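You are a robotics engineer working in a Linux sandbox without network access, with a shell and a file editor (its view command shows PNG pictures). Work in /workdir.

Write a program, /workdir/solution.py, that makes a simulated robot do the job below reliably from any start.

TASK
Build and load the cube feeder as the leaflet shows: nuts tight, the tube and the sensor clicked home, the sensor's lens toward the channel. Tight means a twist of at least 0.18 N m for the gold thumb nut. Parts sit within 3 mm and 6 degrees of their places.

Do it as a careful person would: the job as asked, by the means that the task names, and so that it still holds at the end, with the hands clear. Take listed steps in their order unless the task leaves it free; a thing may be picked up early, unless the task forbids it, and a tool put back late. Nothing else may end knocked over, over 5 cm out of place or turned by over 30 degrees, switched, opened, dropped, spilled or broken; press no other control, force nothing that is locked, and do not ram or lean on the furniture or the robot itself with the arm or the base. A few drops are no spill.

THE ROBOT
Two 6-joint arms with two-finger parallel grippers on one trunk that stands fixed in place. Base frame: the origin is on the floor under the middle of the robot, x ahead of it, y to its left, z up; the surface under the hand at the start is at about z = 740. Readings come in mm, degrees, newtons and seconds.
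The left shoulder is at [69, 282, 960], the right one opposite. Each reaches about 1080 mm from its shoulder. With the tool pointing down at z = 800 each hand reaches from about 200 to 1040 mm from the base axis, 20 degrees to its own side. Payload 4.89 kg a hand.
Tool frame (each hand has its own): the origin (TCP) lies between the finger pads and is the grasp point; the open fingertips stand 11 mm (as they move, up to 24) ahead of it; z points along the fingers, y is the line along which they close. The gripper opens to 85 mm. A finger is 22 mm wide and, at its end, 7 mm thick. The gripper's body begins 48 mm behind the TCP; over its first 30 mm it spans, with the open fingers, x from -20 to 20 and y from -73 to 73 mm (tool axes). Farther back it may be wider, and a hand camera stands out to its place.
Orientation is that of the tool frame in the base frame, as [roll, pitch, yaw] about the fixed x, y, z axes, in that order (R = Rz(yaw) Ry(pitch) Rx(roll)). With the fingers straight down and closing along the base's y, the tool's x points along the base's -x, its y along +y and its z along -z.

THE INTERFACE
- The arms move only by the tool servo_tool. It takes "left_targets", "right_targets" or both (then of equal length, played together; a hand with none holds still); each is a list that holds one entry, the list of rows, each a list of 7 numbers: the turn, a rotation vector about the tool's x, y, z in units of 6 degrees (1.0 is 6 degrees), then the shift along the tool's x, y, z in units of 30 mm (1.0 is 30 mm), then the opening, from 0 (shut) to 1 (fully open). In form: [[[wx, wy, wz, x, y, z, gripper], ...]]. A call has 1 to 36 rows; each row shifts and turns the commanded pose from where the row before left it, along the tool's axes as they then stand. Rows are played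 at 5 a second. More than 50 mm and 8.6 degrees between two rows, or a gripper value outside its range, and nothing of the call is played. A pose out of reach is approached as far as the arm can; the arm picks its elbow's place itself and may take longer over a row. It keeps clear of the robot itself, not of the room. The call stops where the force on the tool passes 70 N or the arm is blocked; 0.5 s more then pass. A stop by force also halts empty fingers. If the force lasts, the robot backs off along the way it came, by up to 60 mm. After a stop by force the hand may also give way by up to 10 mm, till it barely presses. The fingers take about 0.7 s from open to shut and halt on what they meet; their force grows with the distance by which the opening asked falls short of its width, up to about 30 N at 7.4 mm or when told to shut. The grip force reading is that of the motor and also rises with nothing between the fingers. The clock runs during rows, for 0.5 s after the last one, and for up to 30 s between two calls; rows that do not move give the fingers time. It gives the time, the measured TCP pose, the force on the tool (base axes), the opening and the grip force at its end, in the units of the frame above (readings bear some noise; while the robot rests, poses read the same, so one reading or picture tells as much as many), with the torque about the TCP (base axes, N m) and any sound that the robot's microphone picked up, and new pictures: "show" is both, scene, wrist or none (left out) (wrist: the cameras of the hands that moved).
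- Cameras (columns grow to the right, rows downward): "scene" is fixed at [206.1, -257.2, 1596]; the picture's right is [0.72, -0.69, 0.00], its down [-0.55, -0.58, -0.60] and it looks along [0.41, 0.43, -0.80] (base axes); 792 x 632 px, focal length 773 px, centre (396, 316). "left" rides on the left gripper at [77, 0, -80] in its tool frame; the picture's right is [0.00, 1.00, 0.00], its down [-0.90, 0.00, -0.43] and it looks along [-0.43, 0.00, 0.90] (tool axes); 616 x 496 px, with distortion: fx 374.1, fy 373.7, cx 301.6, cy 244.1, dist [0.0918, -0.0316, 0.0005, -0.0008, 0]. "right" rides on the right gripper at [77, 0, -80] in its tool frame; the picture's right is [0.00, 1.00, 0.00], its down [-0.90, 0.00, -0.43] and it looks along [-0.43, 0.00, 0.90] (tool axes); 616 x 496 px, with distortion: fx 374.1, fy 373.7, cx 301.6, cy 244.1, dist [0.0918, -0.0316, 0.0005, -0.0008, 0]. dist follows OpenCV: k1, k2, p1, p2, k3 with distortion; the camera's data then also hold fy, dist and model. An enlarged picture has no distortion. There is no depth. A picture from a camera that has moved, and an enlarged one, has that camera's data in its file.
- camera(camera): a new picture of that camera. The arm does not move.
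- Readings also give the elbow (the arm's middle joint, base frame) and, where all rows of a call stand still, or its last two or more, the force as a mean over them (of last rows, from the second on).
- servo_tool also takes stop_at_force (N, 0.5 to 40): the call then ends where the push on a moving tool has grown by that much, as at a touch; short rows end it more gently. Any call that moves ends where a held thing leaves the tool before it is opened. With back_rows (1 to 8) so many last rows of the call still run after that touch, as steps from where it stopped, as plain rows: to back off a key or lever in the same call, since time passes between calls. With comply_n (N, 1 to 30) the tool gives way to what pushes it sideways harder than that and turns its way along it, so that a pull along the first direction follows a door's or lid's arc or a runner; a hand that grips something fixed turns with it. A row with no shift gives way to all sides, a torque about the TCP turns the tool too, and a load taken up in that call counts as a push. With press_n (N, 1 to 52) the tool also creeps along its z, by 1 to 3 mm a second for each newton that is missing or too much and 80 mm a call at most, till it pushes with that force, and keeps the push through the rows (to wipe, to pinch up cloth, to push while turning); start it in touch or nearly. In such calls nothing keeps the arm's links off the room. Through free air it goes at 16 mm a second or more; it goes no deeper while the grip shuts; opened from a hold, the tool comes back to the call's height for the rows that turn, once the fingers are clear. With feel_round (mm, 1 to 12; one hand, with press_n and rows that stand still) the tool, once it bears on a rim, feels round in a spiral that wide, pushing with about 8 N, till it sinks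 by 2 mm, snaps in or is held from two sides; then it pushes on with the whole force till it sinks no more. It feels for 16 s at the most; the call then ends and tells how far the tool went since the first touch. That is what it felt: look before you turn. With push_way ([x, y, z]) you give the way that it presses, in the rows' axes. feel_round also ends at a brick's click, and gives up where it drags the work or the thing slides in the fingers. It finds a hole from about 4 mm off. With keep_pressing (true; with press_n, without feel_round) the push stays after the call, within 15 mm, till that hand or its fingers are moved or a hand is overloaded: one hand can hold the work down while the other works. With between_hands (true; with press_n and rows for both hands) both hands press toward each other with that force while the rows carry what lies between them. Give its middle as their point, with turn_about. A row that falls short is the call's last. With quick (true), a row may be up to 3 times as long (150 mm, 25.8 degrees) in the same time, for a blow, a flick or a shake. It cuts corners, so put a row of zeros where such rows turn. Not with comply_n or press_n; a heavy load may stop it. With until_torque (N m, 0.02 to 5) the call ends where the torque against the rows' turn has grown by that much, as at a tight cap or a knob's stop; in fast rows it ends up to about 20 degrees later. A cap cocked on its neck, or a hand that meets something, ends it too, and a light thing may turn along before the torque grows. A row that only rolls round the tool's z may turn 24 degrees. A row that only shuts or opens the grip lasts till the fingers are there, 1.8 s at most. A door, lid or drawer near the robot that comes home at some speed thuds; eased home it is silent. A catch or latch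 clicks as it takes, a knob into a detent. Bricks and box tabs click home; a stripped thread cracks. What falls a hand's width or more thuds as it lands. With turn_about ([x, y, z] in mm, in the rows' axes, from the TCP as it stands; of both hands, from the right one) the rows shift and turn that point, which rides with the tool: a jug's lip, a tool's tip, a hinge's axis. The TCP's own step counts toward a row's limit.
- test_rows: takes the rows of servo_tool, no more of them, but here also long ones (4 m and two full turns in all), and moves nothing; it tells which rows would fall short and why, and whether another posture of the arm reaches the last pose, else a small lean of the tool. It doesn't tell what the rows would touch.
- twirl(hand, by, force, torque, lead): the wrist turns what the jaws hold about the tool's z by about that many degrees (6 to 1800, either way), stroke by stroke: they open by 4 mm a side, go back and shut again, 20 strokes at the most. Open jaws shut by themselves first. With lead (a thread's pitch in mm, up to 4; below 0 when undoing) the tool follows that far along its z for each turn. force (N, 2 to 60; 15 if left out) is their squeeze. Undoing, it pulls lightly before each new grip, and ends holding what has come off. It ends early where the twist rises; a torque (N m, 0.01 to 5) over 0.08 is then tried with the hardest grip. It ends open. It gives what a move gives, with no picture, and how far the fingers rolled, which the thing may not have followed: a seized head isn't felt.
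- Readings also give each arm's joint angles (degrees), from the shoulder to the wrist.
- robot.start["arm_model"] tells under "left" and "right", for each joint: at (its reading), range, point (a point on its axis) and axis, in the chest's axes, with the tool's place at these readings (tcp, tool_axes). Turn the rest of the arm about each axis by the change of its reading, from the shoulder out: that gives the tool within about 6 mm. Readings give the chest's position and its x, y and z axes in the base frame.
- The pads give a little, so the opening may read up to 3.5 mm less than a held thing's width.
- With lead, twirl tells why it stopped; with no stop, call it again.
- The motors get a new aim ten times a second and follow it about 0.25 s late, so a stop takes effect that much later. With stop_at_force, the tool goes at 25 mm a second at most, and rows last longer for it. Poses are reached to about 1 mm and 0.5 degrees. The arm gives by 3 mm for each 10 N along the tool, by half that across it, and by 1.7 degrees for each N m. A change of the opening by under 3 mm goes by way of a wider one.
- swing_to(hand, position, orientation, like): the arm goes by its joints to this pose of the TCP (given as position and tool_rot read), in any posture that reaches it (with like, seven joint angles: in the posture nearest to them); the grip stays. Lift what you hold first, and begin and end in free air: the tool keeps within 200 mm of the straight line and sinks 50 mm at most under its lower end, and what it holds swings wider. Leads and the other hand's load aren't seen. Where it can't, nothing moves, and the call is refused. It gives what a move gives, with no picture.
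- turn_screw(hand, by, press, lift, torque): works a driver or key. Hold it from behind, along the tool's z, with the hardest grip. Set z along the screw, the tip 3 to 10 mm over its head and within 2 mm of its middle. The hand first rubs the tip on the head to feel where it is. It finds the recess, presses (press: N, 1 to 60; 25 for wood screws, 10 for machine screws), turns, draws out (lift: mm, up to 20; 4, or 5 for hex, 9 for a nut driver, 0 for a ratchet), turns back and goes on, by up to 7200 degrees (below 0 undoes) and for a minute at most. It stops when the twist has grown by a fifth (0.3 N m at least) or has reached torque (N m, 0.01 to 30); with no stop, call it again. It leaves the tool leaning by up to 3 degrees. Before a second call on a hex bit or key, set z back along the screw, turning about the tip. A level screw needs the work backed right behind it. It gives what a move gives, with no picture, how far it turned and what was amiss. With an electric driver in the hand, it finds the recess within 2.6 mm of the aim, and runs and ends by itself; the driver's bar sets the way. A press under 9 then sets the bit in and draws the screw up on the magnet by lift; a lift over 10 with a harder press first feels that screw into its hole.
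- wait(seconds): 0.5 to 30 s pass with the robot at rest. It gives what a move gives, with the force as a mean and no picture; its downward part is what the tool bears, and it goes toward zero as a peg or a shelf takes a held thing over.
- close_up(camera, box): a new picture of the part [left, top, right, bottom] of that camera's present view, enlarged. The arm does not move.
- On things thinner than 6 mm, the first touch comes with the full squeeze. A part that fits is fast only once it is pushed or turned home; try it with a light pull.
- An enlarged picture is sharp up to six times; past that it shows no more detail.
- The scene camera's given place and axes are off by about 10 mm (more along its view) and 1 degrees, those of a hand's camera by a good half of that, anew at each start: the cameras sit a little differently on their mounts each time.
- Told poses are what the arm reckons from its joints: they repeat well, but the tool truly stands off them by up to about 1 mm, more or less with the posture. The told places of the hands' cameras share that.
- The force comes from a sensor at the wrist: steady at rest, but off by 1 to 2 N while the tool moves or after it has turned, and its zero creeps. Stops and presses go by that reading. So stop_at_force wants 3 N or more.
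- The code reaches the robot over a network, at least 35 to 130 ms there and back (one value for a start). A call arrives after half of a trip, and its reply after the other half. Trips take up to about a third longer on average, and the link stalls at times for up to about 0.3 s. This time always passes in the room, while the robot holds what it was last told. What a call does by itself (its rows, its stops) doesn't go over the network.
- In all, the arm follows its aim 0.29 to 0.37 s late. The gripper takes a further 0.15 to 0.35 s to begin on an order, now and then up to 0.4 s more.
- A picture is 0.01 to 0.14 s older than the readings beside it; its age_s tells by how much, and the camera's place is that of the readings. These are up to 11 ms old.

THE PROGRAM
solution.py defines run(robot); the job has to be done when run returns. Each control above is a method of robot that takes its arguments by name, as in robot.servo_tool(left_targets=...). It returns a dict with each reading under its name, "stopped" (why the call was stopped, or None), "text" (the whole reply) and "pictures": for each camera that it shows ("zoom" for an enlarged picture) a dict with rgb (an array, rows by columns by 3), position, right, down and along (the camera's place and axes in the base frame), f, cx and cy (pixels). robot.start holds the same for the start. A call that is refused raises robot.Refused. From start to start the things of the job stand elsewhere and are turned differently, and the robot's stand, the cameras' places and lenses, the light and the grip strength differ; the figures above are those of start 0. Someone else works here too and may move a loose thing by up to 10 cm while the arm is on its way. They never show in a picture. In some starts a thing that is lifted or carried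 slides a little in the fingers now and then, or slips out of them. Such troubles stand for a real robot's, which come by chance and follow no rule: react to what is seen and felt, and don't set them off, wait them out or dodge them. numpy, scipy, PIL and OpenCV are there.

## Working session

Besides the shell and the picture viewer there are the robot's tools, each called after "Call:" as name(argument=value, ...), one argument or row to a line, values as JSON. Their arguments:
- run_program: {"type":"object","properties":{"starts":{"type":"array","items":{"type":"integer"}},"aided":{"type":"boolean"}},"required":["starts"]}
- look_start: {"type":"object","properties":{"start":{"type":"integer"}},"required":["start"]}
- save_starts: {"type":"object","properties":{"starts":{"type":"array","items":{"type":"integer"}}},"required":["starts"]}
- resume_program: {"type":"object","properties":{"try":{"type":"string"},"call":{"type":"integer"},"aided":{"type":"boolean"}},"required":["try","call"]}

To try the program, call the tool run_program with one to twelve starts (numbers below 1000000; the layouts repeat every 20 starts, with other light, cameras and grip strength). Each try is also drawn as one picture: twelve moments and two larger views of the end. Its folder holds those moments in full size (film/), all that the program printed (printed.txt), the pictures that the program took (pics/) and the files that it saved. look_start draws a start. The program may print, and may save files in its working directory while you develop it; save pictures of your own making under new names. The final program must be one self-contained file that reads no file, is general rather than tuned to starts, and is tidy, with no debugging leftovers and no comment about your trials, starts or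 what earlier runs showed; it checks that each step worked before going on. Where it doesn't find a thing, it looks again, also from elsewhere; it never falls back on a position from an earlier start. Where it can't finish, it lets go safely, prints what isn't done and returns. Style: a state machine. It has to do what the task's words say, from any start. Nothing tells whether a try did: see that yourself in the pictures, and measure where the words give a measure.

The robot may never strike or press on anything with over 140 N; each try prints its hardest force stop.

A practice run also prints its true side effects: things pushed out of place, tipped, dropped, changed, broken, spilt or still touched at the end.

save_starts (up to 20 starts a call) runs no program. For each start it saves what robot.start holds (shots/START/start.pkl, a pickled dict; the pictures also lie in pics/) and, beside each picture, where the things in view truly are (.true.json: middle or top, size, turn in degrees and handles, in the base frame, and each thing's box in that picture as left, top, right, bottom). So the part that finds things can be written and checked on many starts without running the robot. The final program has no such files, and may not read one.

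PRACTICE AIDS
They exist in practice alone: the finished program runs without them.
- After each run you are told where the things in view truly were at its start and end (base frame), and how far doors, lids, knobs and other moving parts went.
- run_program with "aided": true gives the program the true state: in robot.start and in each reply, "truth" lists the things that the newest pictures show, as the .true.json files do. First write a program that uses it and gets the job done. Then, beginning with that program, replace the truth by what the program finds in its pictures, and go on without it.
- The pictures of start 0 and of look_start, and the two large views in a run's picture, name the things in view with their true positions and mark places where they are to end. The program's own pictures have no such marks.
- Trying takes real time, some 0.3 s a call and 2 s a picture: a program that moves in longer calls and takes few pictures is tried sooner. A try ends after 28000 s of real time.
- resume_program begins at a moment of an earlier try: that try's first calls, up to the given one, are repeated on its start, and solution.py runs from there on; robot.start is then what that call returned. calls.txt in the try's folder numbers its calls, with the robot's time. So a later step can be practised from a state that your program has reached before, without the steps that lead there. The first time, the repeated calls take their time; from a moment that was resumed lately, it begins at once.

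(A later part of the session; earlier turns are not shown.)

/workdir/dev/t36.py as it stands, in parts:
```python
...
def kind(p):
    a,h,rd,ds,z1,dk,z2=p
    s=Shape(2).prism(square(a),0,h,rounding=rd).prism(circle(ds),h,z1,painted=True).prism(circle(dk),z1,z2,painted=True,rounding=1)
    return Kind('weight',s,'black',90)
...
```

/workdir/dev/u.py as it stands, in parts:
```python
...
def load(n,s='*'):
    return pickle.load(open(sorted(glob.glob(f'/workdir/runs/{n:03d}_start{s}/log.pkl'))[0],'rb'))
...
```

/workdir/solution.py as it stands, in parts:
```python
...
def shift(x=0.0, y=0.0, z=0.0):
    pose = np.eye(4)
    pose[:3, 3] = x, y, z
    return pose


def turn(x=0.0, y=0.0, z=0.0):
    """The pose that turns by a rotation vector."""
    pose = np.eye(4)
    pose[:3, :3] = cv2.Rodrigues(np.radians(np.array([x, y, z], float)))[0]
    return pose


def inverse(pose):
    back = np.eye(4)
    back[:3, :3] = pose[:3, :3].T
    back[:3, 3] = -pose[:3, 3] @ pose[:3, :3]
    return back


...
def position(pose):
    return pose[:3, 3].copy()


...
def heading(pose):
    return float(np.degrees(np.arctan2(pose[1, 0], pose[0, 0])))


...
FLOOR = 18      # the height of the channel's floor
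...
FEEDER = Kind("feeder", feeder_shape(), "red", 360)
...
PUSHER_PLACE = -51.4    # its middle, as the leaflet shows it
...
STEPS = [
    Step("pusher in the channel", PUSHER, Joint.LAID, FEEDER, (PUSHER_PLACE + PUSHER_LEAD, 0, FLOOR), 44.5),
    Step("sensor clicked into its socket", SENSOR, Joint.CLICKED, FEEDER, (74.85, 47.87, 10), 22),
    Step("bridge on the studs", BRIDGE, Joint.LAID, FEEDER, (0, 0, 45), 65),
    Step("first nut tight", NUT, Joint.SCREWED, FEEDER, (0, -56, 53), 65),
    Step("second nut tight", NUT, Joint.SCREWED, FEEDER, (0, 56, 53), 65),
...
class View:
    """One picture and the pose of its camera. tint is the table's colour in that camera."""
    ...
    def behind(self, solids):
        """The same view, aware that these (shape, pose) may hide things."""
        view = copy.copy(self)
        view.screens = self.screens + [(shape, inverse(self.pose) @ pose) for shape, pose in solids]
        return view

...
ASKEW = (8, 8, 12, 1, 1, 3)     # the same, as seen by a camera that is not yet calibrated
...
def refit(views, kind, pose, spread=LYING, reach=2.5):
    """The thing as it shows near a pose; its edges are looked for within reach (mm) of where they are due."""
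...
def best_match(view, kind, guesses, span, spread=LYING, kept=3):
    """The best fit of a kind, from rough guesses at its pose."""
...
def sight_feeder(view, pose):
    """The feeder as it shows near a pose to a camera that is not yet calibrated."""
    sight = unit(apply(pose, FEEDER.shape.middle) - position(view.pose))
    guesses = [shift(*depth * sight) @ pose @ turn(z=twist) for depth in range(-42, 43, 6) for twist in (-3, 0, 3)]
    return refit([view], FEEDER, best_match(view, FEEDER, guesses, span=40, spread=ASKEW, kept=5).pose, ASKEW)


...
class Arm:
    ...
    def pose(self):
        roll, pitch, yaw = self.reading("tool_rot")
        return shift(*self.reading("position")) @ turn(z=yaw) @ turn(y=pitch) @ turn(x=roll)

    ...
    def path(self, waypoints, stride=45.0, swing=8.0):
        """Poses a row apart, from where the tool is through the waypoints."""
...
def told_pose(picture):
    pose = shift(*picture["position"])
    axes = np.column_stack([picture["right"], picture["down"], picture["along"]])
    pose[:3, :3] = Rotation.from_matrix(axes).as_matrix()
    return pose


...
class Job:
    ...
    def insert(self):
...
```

View /workdir/pics/ends.png

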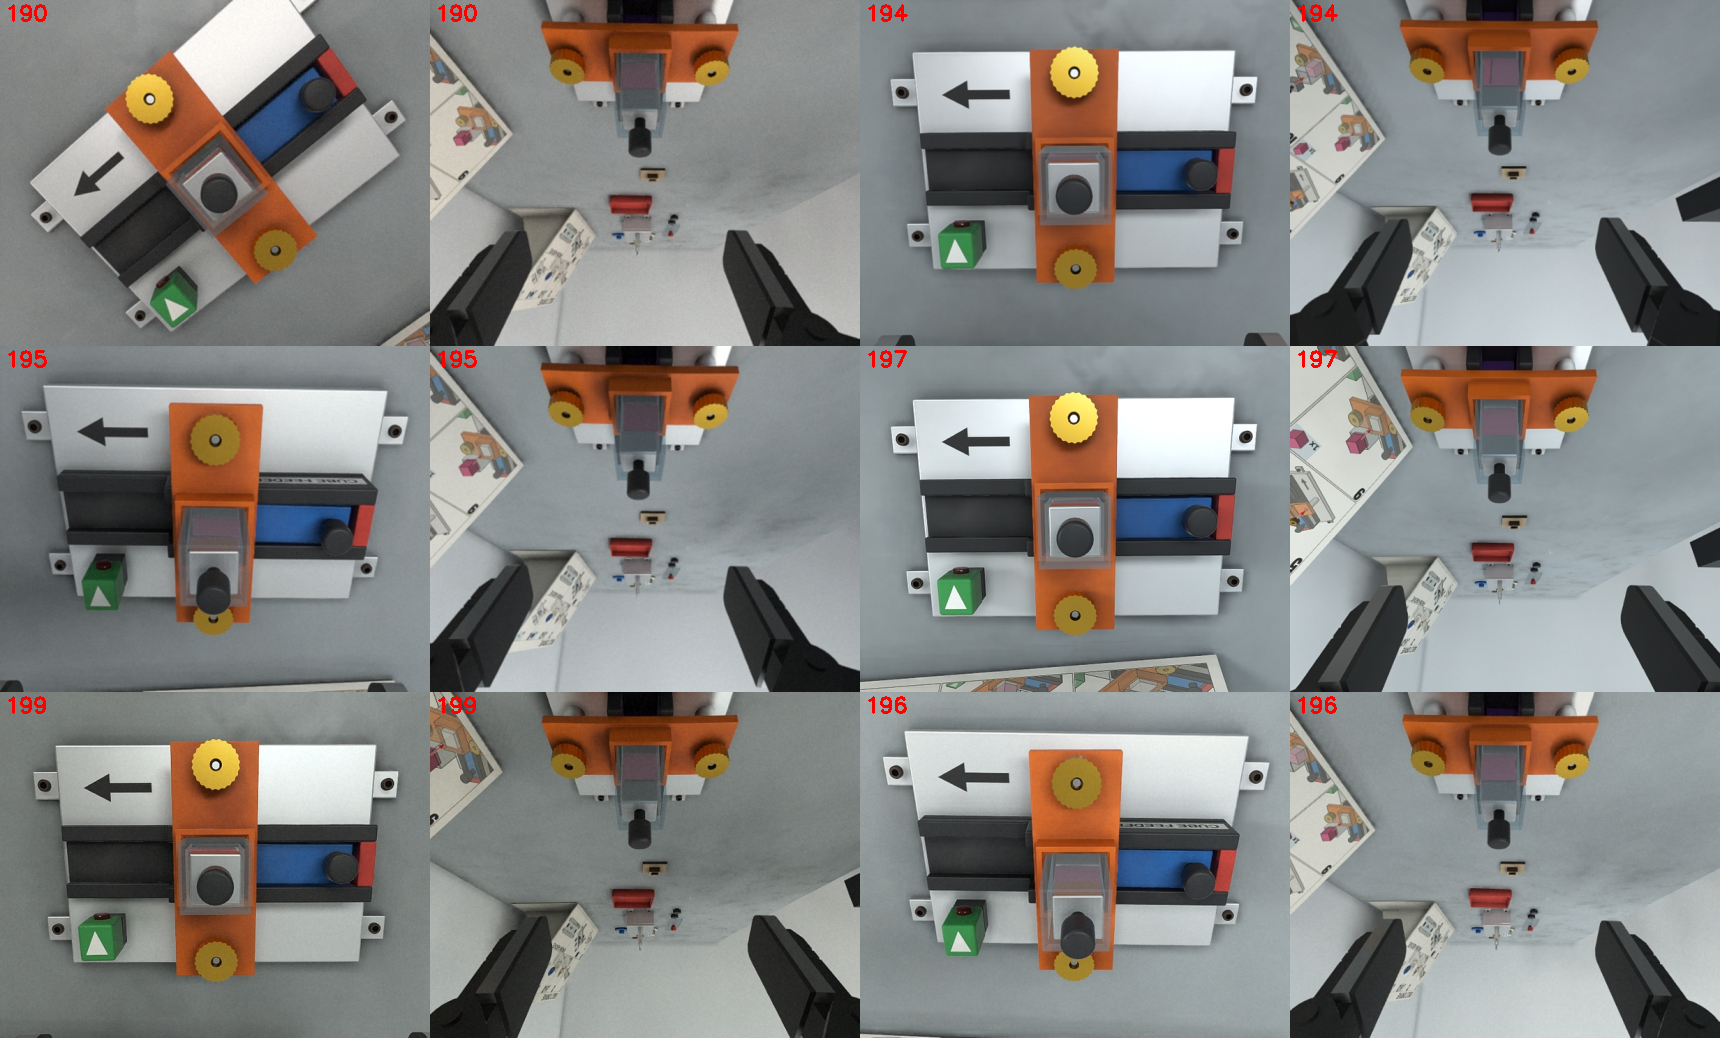

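```bash
cd /workdir; grep -n "PUSHER_PLACE\|PUSHER_LEAD" src/*.py | cut -c1-200; grep -n "^PUSHER" -A8 src/c_parts.py | head -40; ls start0 start0/pics; ls shots | head -3; cat shots/0/pics/*scene*.true.json 2>/dev/null | python -c "
import json,sys
d=json.load(sys.stdin)
for t in (d if isinstance(d,list) else d.get('things',d)):
    print(str(t)[:260])
" | head -30
```

```text
src/c_parts.py:182:PUSHER_PLACE = -51.4    # its middle, as the leaflet shows it
src/c_parts.py:183:PUSHER_LEAD = 1.7       # it is set this much nearer to the tube, where it checks the first cube's bounce
src/c_parts.py:184:SHOVE = Step("first cube shoved under the tube", PUSHER, Joint.LAID, FEEDER, (PUSHER_PLACE + 2.6, 0, FLOOR), 44.5)
src/c_parts.py:186:    Step("pusher in the channel", PUSHER, Joint.LAID, FEEDER, (PUSHER_PLACE + PUSHER_LEAD, 0, FLOOR), 44.5),
src/i_job.py:316:        along = (inverse(feeder.pose) @ seen.pose)[0, 3] - PUSHER_PLACE
src/i_job.py:317:        strayed = abs(along - PUSHER_LEAD) > 0.55 if bench.fitted == [pusher] else abs(along) > 2.6
131:PUSHER = Kind("pusher", pusher_shape(), "blue", 360, UPRIGHT + SIDEWAYS + (turn(y=153),),
132-              handles=handles([(-23, 0, 42)], 18, range(90, 271, 30)),
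133-              spare_handles=handles([(x, 0, 12) for x in (-22, 0, 22)], 25, ALONG_Y, flat=7)
134-              + handles([(x, 0, 12) for x in (2, 22)], 24, ALONG_Y, roll=90, flat=7)
135-              + handles([(0, 0, 12)], 70, ALONG_X, flat=7) + handles([(-23, 0, 42)], 18, QUARTERS))
136-SENSOR = Kind("sensor", sensor_shape(), "green", 360, UPRIGHT + SIDEWAYS + UPSIDE_DOWN,
137-              handles=handles([(0, 0, 31)], 22, ALONG_X) + handles([(0, 0, 39)], 24, ALONG_Y),
138-              spare_handles=handles([(0, 0, 23), (0, 0, 35)], 22, ALONG_X, flat=5)
139-              + handles([(0, 0, 23), (0, 0, 35)], 24, ALONG_Y, flat=5) + handles([(0, 0, 22)], 44, ALONG_Y, roll=90))
--
182:PUSHER_PLACE = -51.4    # its middle, as the leaflet shows it
183:PUSHER_LEAD = 1.7       # it is set this much nearer to the tube, where it checks the first cube's bounce
184-SHOVE = Step("first cube shoved under the tube", PUSHER, Joint.LAID, FEEDER, (PUSHER_PLACE + 2.6, 0, FLOOR), 44.5)
185-STEPS = [
186-    Step("pusher in the channel", PUSHER, Joint.LAID, FEEDER, (PUSHER_PLACE + PUSHER_LEAD, 0, FLOOR), 44.5),
187-    Step("sensor clicked into its socket", SENSOR, Joint.CLICKED, FEEDER, (74.85, 47.87, 10), 22),
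188-    Step("bridge on the studs", BRIDGE, Joint.LAID, FEEDER, (0, 0, 45), 65),
189-    Step("first nut tight", NUT, Joint.SCREWED, FEEDER, (0, -56, 53), 65),
190-    Step("second nut tight", NUT, Joint.SCREWED, FEEDER, (0, 56, 53), 65),
191-    Step("tube clicked into the bridge", TUBE, Joint.CLICKED, BRIDGE, (0, 0, 8), 22),
start0:
pics

start0/pics:
000_left.json
000_left.png
000_right.json
000_right.png
000_scene.json
000_scene.png
0
1
10
{'name': 'blue pusher', 'centre': [532.0, 277.0, 765.0], 'size': [70.0, 25.0, 50.0], 'yaw': -168.0, 'tilt': 0, 'foot_top_z': [740.0, 790.0], 'box': [285, 294, 334, 354]}
{'name': 'orange bridge', 'centre': [774.0, 337.0, 751.0], 'size': [50.0, 140.0, 22.0], 'yaw': 29.0, 'tilt': 0, 'foot_top_z': [740.0, 762.0], 'box': [361, 194, 460, 241]}
{'name': 'purple cube', 'centre': [716.0, -4.0, 752.0], 'size': [25.0, 25.0, 25.0], 'yaw': -70.0, 'tilt': 0, 'foot_top_z': [740.0, 765.0], 'box': [550, 361, 578, 393]}
{'name': 'white cube', 'centre': [839.0, 123.0, 752.0], 'size': [25.0, 25.0, 25.0], 'yaw': 33.0, 'tilt': 0, 'foot_top_z': [740.0, 765.0], 'box': [538, 256, 560, 284]}
{'name': 'pink cube', 'centre': [673.0, -59.0, 752.0], 'size': [25.0, 25.0, 25.0], 'yaw': 73.0, 'tilt': 0, 'foot_top_z': [740.0, 765.0], 'box': [560, 409, 592, 442]}
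{'name': 'steel weight', 'centre': [470.0, 130.0, 762.0], 'size': [25.0, 25.0, 45.0], 'yaw': 9.0, 'tilt': 0, 'foot_top_z': [740.0, 785.0], 'box': [333, 408, 362, 444]}
{'name': 'gold thumb nut', 'centre': [807.0, 219.0, 747.0], 'size': [26.0, 26.0, 15.0], 'yaw': -107.0, 'tilt': 0, 'foot_top_z': [740.0, 755.0], 'box': [474, 237, 493, 255]}
{'name': 'gold thumb nut', 'centre': [500.0, 17.0, 747.0], 'size': [26.0, 26.0, 15.0], 'yaw': 39.0, 'tilt': 0, 'foot_top_z': [740.0, 755.0], 'box': [419, 463, 442, 487]}
{'name': 'magazine tube', 'centre': [638.0, -249.0, 771.0], 'size': [34.0, 34.0, 62.0], 'yaw': 133.0, 'tilt': 0, 'foot_top_z': [740.0, 802.0], 'box': [672, 524, 727, 578]}
{'name': 'green sensor', 'centre': [679.0, 438.0, 762.0], 'size': [22.0, 24.0, 44.0], 'yaw': -127.0, 'tilt': 0, 'foot_top_z': [740.0, 784.0], 'box': [307, 189, 326, 218]}
{'name': 'sensor stand', 'centre': [665.0, 505.0, 748.0], 'size': [50.0, 50.0, 17.0], 'yaw': -90.0, 'tilt': 0, 'foot_top_z': [740.0, 757.0], 'box': [261, 179, 307, 213]}
```

View /workdir/runs/053_start185/film.png

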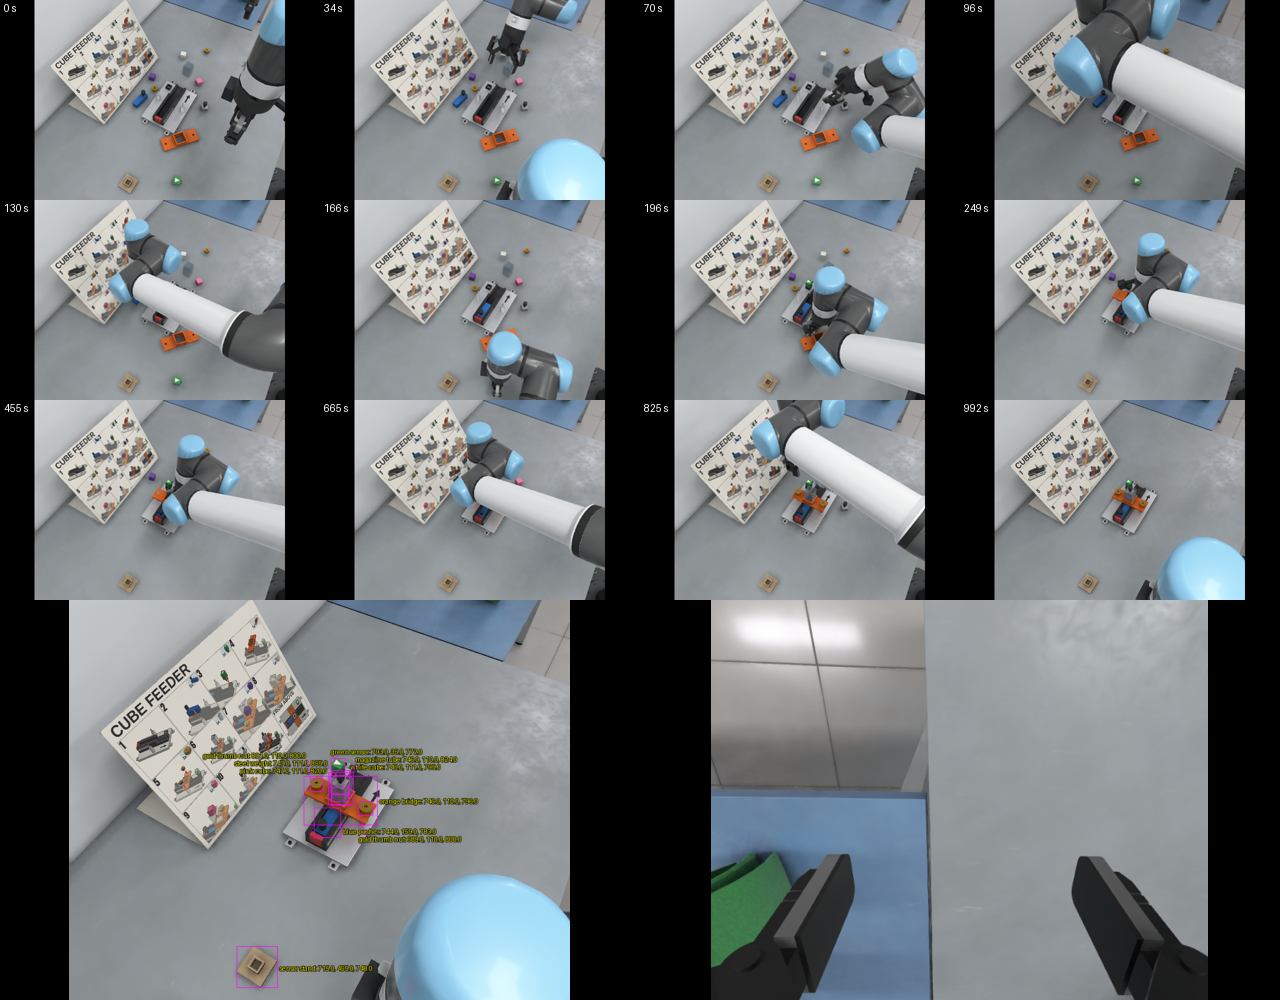

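```bash
cd /workdir; cat runs/053_start194/pics/513_zoom.json; echo; grep -n "^def told_pose" -A6 src/*.py; grep -n "^class View" -A22 src/d_view.py; grep -n "def look_closely" -A22 src/g_arm.py; grep -n "^def refit" -A6 src/e_find.py;  grep -n "^def sight_feeder" -A10 src/e_find.py; grep -n "^def best_match" -A5 src/e_find.py; sed -n 184,200p src/c_parts.py
```

```text
{"position": [614.5, 12.1, 1065.0], "right": [0.0028, 1.0, -0.0046], "down": [0.9628, -0.0015, 0.2704], "along": [0.2703, -0.0052, -0.9627], "f": 655.5, "cx": 306.1, "cy": 364.5, "age_s": 0.046}
src/g_arm.py:182:def told_pose(picture):
src/g_arm.py-183-    pose = shift(*picture["position"])
src/g_arm.py-184-    axes = np.column_stack([picture["right"], picture["down"], picture["along"]])
src/g_arm.py-185-    pose[:3, :3] = Rotation.from_matrix(axes).as_matrix()
src/g_arm.py-186-    return pose
src/g_arm.py-187-
src/g_arm.py-188-
21:class View:
22-    """One picture and the pose of its camera. tint is the table's colour in that camera."""
23-
24-    def __init__(self, rgb, focal, centre, lens, pose, tint):
25-        self.rgb, self.focal, self.centre, self.lens, self.pose, self.tint = rgb, focal, centre, lens, pose, tint
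26-        self.size = np.array(rgb.shape[1::-1])
27-        self.screens = []       # (shape, pose in the camera's frame) of what may hide things
28-
29-    def about(self, point, radius, resolution):
30-        """The part of the picture about a point, at so many pixels per mm."""
31-        middle, half, scale = self.project(point), radius * self.scale_at(point), resolution / self.scale_at(point)
32-        low = np.clip(np.rint(middle - half), 0, self.size - 8).astype(int)
33-        high = np.clip(np.rint(middle + half), low + 8, self.size).astype(int)
34-        rgb = cv2.resize(self.rgb[low[1]:high[1], low[0]:high[0]], None, fx=scale, fy=scale,
35-                         interpolation=cv2.INTER_AREA if scale < 1 else cv2.INTER_CUBIC)
36-        view = View(rgb, self.focal * scale, (self.centre - low + 0.5) * scale - 0.5, self.lens, self.pose, self.tint)
37-        view.screens = self.screens
38-        return view
39-
40-    def pixels(self, points):
41-        """Where points in the camera's frame show."""
42-        flat = points[..., :2] / np.maximum(points[..., 2:], 1.0)
43-        if self.lens is not None:
166:    def look_closely(self, point, radius):
167-        """An enlarged picture of a thing of this radius at a point, and of what lies about it."""
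168-        half = max(1.2 * radius, 55)
169-        wide = self.view_of(self.first_picture, self.pose @ self.mount)
170-        reach = wide.size * np.clip(half * wide.scale_at(point) / wide.size[1], 0.09, 0.5)
171-        middle = np.clip(wide.project(point), reach, wide.size - reach)
172-        box = [round(value) for value in (*(middle - reach), *(middle + reach))]
173-        picture = self.robot.close_up(camera=self.name, box=box)["pictures"]["zoom"]
174-        return self.view_of(picture, told_pose(picture))
175-
176-    def viewpoint(self, point, distance, yaw=0.0, pitch=0.0):
177-        """The tool's pose from which the camera sees a point well clear of the fingers."""
178-        sight = apply(self.mount @ self.correction @ turn(x=10), (0, 0, distance))
179-        return shift(*point) @ turn(z=yaw) @ POINTING_DOWN @ turn(y=pitch) @ shift(*-sight)
180-
181-
182-def told_pose(picture):
183-    pose = shift(*picture["position"])
184-    axes = np.column_stack([picture["right"], picture["down"], picture["along"]])
185-    pose[:3, :3] = Rotation.from_matrix(axes).as_matrix()
186-    return pose
187-
188-
81:def refit(views, kind, pose, spread=LYING, reach=2.5):
82-    """The thing as it shows near a pose; its edges are looked for within reach (mm) of where they are due."""
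83-    pivot = kind.shape.middle
84-    widest = np.clip(reach * views[0].scale_at(apply(pose, pivot)), 3, 30)
85-    sights = [(view, kind.shape, lambda change, back=inverse(view.pose): back @ nudged(pose, change, pivot))
86-              for view in views]
87-    numbers, edges = fit_edges(sights, spread, np.geomspace(widest, 2, 5))
226:def sight_feeder(view, pose):
227-    """The feeder as it shows near a pose to a camera that is not yet calibrated."""
228-    sight = unit(apply(pose, FEEDER.shape.middle) - position(view.pose))
229-    guesses = [shift(*depth * sight) @ pose @ turn(z=twist) for depth in range(-42, 43, 6) for twist in (-3, 0, 3)]
230-    return refit([view], FEEDER, best_match(view, FEEDER, guesses, span=40, spread=ASKEW, kept=5).pose, ASKEW)
231-
232-
233-def foot_line(view, seat):
234-    """How far toward the outlet of its seat the first cube's foot meets the floor; None if it doesn't show."""
235-    offsets = np.arange(-6, 12, 0.2)
236-    floor = apply(seat, [[(12.5 + x, y, 0) for y in range(-8, 9)] for x in offsets])
99:def best_match(view, kind, guesses, span, spread=LYING, kept=3):
100-    """The best fit of a kind, from rough guesses at its pose."""
101-    middle = np.mean([apply(pose, kind.shape.middle) for pose in guesses], axis=0)
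102-    small = view.about(middle, 2 * kind.shape.radius + span, max(50 / kind.shape.radius, 1.0))
103-    ranked = sorted((slid(small, kind, pose, span) for pose in guesses), key=lambda entry: -entry[0])
104-    rough = [refit([small], kind, pose, spread) for _, pose in ranked[:kept]]
SHOVE = Step("first cube shoved under the tube", PUSHER, Joint.LAID, FEEDER, (PUSHER_PLACE + 2.6, 0, FLOOR), 44.5)
STEPS = [
    Step("pusher in the channel", PUSHER, Joint.LAID, FEEDER, (PUSHER_PLACE + PUSHER_LEAD, 0, FLOOR), 44.5),
    Step("sensor clicked into its socket", SENSOR, Joint.CLICKED, FEEDER, (74.85, 47.87, 10), 22),
    Step("bridge on the studs", BRIDGE, Joint.LAID, FEEDER, (0, 0, 45), 65),
    Step("first nut tight", NUT, Joint.SCREWED, FEEDER, (0, -56, 53), 65),
    Step("second nut tight", NUT, Joint.SCREWED, FEEDER, (0, 56, 53), 65),
    Step("tube clicked into the bridge", TUBE, Joint.CLICKED, BRIDGE, (0, 0, 8), 22),
    *(Step(f"{cube.name} in the tube", cube, Joint.DROPPED, BRIDGE, (0, 0, 25 * layer - 27), 70)
      for layer, cube in enumerate(CUBES)),
    Step("weight on the cubes", WEIGHT, Joint.LAID, BRIDGE, (0, 0, 47.3), 70),
]
```

```bash
cd /workdir/dev; cat > t91.py <<'EOF'
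import sys,glob,json; sys.path.insert(0,'/workdir')
from solution import *
from PIL import Image
np.set_printoptions(suppress=True)
for a in sys.argv[2:]:
    s,X,Y=a.split(':')
    z=sorted(glob.glob(f'/workdir/runs/{sys.argv[1]}_start{s}/pics/*zoom.json'))
    z=[p for p in z if json.load(open(p))['position'][2]>1030 and json.load(open(p))['f']<800][-1]
    p=json.load(open(z)); rgb=np.asarray(Image.open(z[:-4]+'png').convert('RGB'),np.float32)
    v=View(rgb,np.array([p['f']]*2),np.array([p['cx'],p['cy']])-.5,None,told_pose(p),np.median(rgb[:40],axis=(0,1)))
    F=sight_feeder(v,shift(float(X),float(Y),740)@turn(z=-90))
    def solids(F):
        B=F@shift(z=45)
        return {k:(st.kind.shape,(F if st.base is FEEDER else B)@shift(*st.seat)) for k,st in enumerate(STEPS)}
    for _ in range(2): F=refit([v.behind(list(solids(F.pose).values()))],FEEDER,F.pose,ASKEW)
    out=[]
    for k,pl in ((0,shift(PUSHER_PLACE,0,FLOOR)),(1,shift(*STEPS[1].seat))):
        S=solids(F.pose); me=S.pop(k)
        t=best_match(v.behind([F.solid,*S.values()]),STEPS[k].kind,[me[1]],span=10)
        e=inverse(F.pose@pl)@t.pose
        out.append(f"{STEPS[k].kind.name} {np.round(position(e)[:2],1)} = {np.linalg.norm(position(e)):.1f} mm, {heading(e):.1f} deg, e{t.edges:.2f}")
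    print(s,z[-13:],f'feeder e{F.edges:.2f}',*out,sep=' | ')
EOF
python t91.py 053 185:745:110 189:695:60 190:745:60 191:645:60 192:695:10 193:745:160 194:645:10 195:745:110 196:745:110 197:645:60 198:645:60 199:645:110
```

```text
185 | 384_zoom.json | feeder e0.93 | pusher [ 2.1 -0.7] = 2.2 mm, -0.3 deg, e0.88 | sensor [-0.  0.] = 0.0 mm, -1.8 deg, e0.88
189 | 392_zoom.json | feeder e0.97 | pusher [1.8 0.2] = 1.8 mm, -0.6 deg, e0.94 | sensor [0.2 0. ] = 0.2 mm, -0.3 deg, e0.80
190 | 379_zoom.json | feeder e0.97 | pusher [1.8 0.8] = 1.9 mm, -0.5 deg, e0.88 | sensor [0.1 0. ] = 0.1 mm, 0.8 deg, e0.85
191 | 451_zoom.json | feeder e0.95 | pusher [ 2.2 -0.2] = 2.2 mm, -0.7 deg, e0.91 | sensor [0.1 0. ] = 0.1 mm, -0.1 deg, e0.80
192 | 437_zoom.json | feeder e0.96 | pusher [ 1.9 -0.1] = 1.9 mm, -0.6 deg, e0.92 | sensor [-0.  0.] = 0.0 mm, -2.5 deg, e0.88
193 | 390_zoom.json | feeder e0.95 | pusher [ 1.6 -0.8] = 1.8 mm, -0.8 deg, e0.90 | sensor [0.1 0.1] = 0.2 mm, -0.7 deg, e0.79
194 | 513_zoom.json | feeder e0.92 | pusher [ 1.7 -0.6] = 1.8 mm, -0.7 deg, e0.90 | sensor [0.1 0.1] = 0.1 mm, -1.3 deg, e0.89
195 | 396_zoom.json | feeder e0.93 | pusher [2.1 0.5] = 2.2 mm, -0.8 deg, e0.88 | sensor [-0.1 -0.1] = 0.2 mm, -2.6 deg, e0.88
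196 | 373_zoom.json | feeder e0.93 | pusher [2.2 0.2] = 2.2 mm, -0.3 deg, e0.95 | sensor [-0.1 -0. ] = 0.1 mm, -1.1 deg, e0.93
197 | 382_zoom.json | feeder e0.98 | pusher [1.7 0.4] = 1.8 mm, -0.3 deg, e0.89 | sensor [0.1 0.1] = 0.1 mm, -0.0 deg, e0.81
198 | 389_zoom.json | feeder e0.95 | pusher [ 0.9 -0.1] = 0.9 mm, -0.7 deg, e0.95 | sensor [-0.  0.] = 0.0 mm, -2.6 deg, e0.87
199 | 385_zoom.json | feeder e0.94 | pusher [2.1 0. ] = 2.1 mm, -0.5 deg, e0.94 | sensor [-0.   0.1] = 0.1 mm, -0.9 deg, e0.92
```

```bash
cd /workdir; cmp solution.py dev/final_053.py && echo same; sed -n 1,25p solution.py; grep -n -i "open(\|truth\|trial\|debug\|earlier run\|start [0-9]\|\.save\|np\.load\|imread\|imwrite\|TODO" solution.py; grep -n "print(" solution.py | cut -c1-150
```

```text
same
"""Builds and loads the cube feeder in the leaflet's order.

The hands' cameras are calibrated on the feeder, and the parts are found by fitting their shapes to pictures.
A state machine (Job, at the end) then fetches, fits and verifies one part after another.
"""
import copy
import itertools
import re
from collections import Counter
from dataclasses import dataclass
from enum import Enum, auto
from functools import cached_property, lru_cache

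import cv2
import numpy as np
from scipy.optimize import least_squares
from scipy.spatial.transform import Rotation


# ---------------------------------------------------------------- poses
# Lengths are in mm and angles in degrees; a pose is a 4 x 4 matrix.

def shift(x=0.0, y=0.0, z=0.0):
    pose = np.eye(4)
    pose[:3, 3] = x, y, z
1524:                print(f"{state.name}: {setback}")
1671:            print(f"not right: the {kind.name} stays off its place")
1760:            print("CHECK_CUBE: the first cube doesn't show now")
1773:            print("NUDGE_CUBE: the first cube is off its place, and can't be got at now")
1802:            print(f"the {self.step.kind.name} doesn't show anywhere")
1961:            print(f"ALIGN: the {self.part.kind.name} has shifted in the fingers")
1994:            print("CLICK: the tube didn't click, so it is turned over")
2077:            print(f"VERIFY: the {step.kind.name} is not at its seat")
2081:            print(f"VERIFY: the {step.kind.name} is not home")
2085:        print(f"done: {self.steps.pop(0).title}")
2099:        print("not done: " + "; ".join(step.title for step in self.steps))
```

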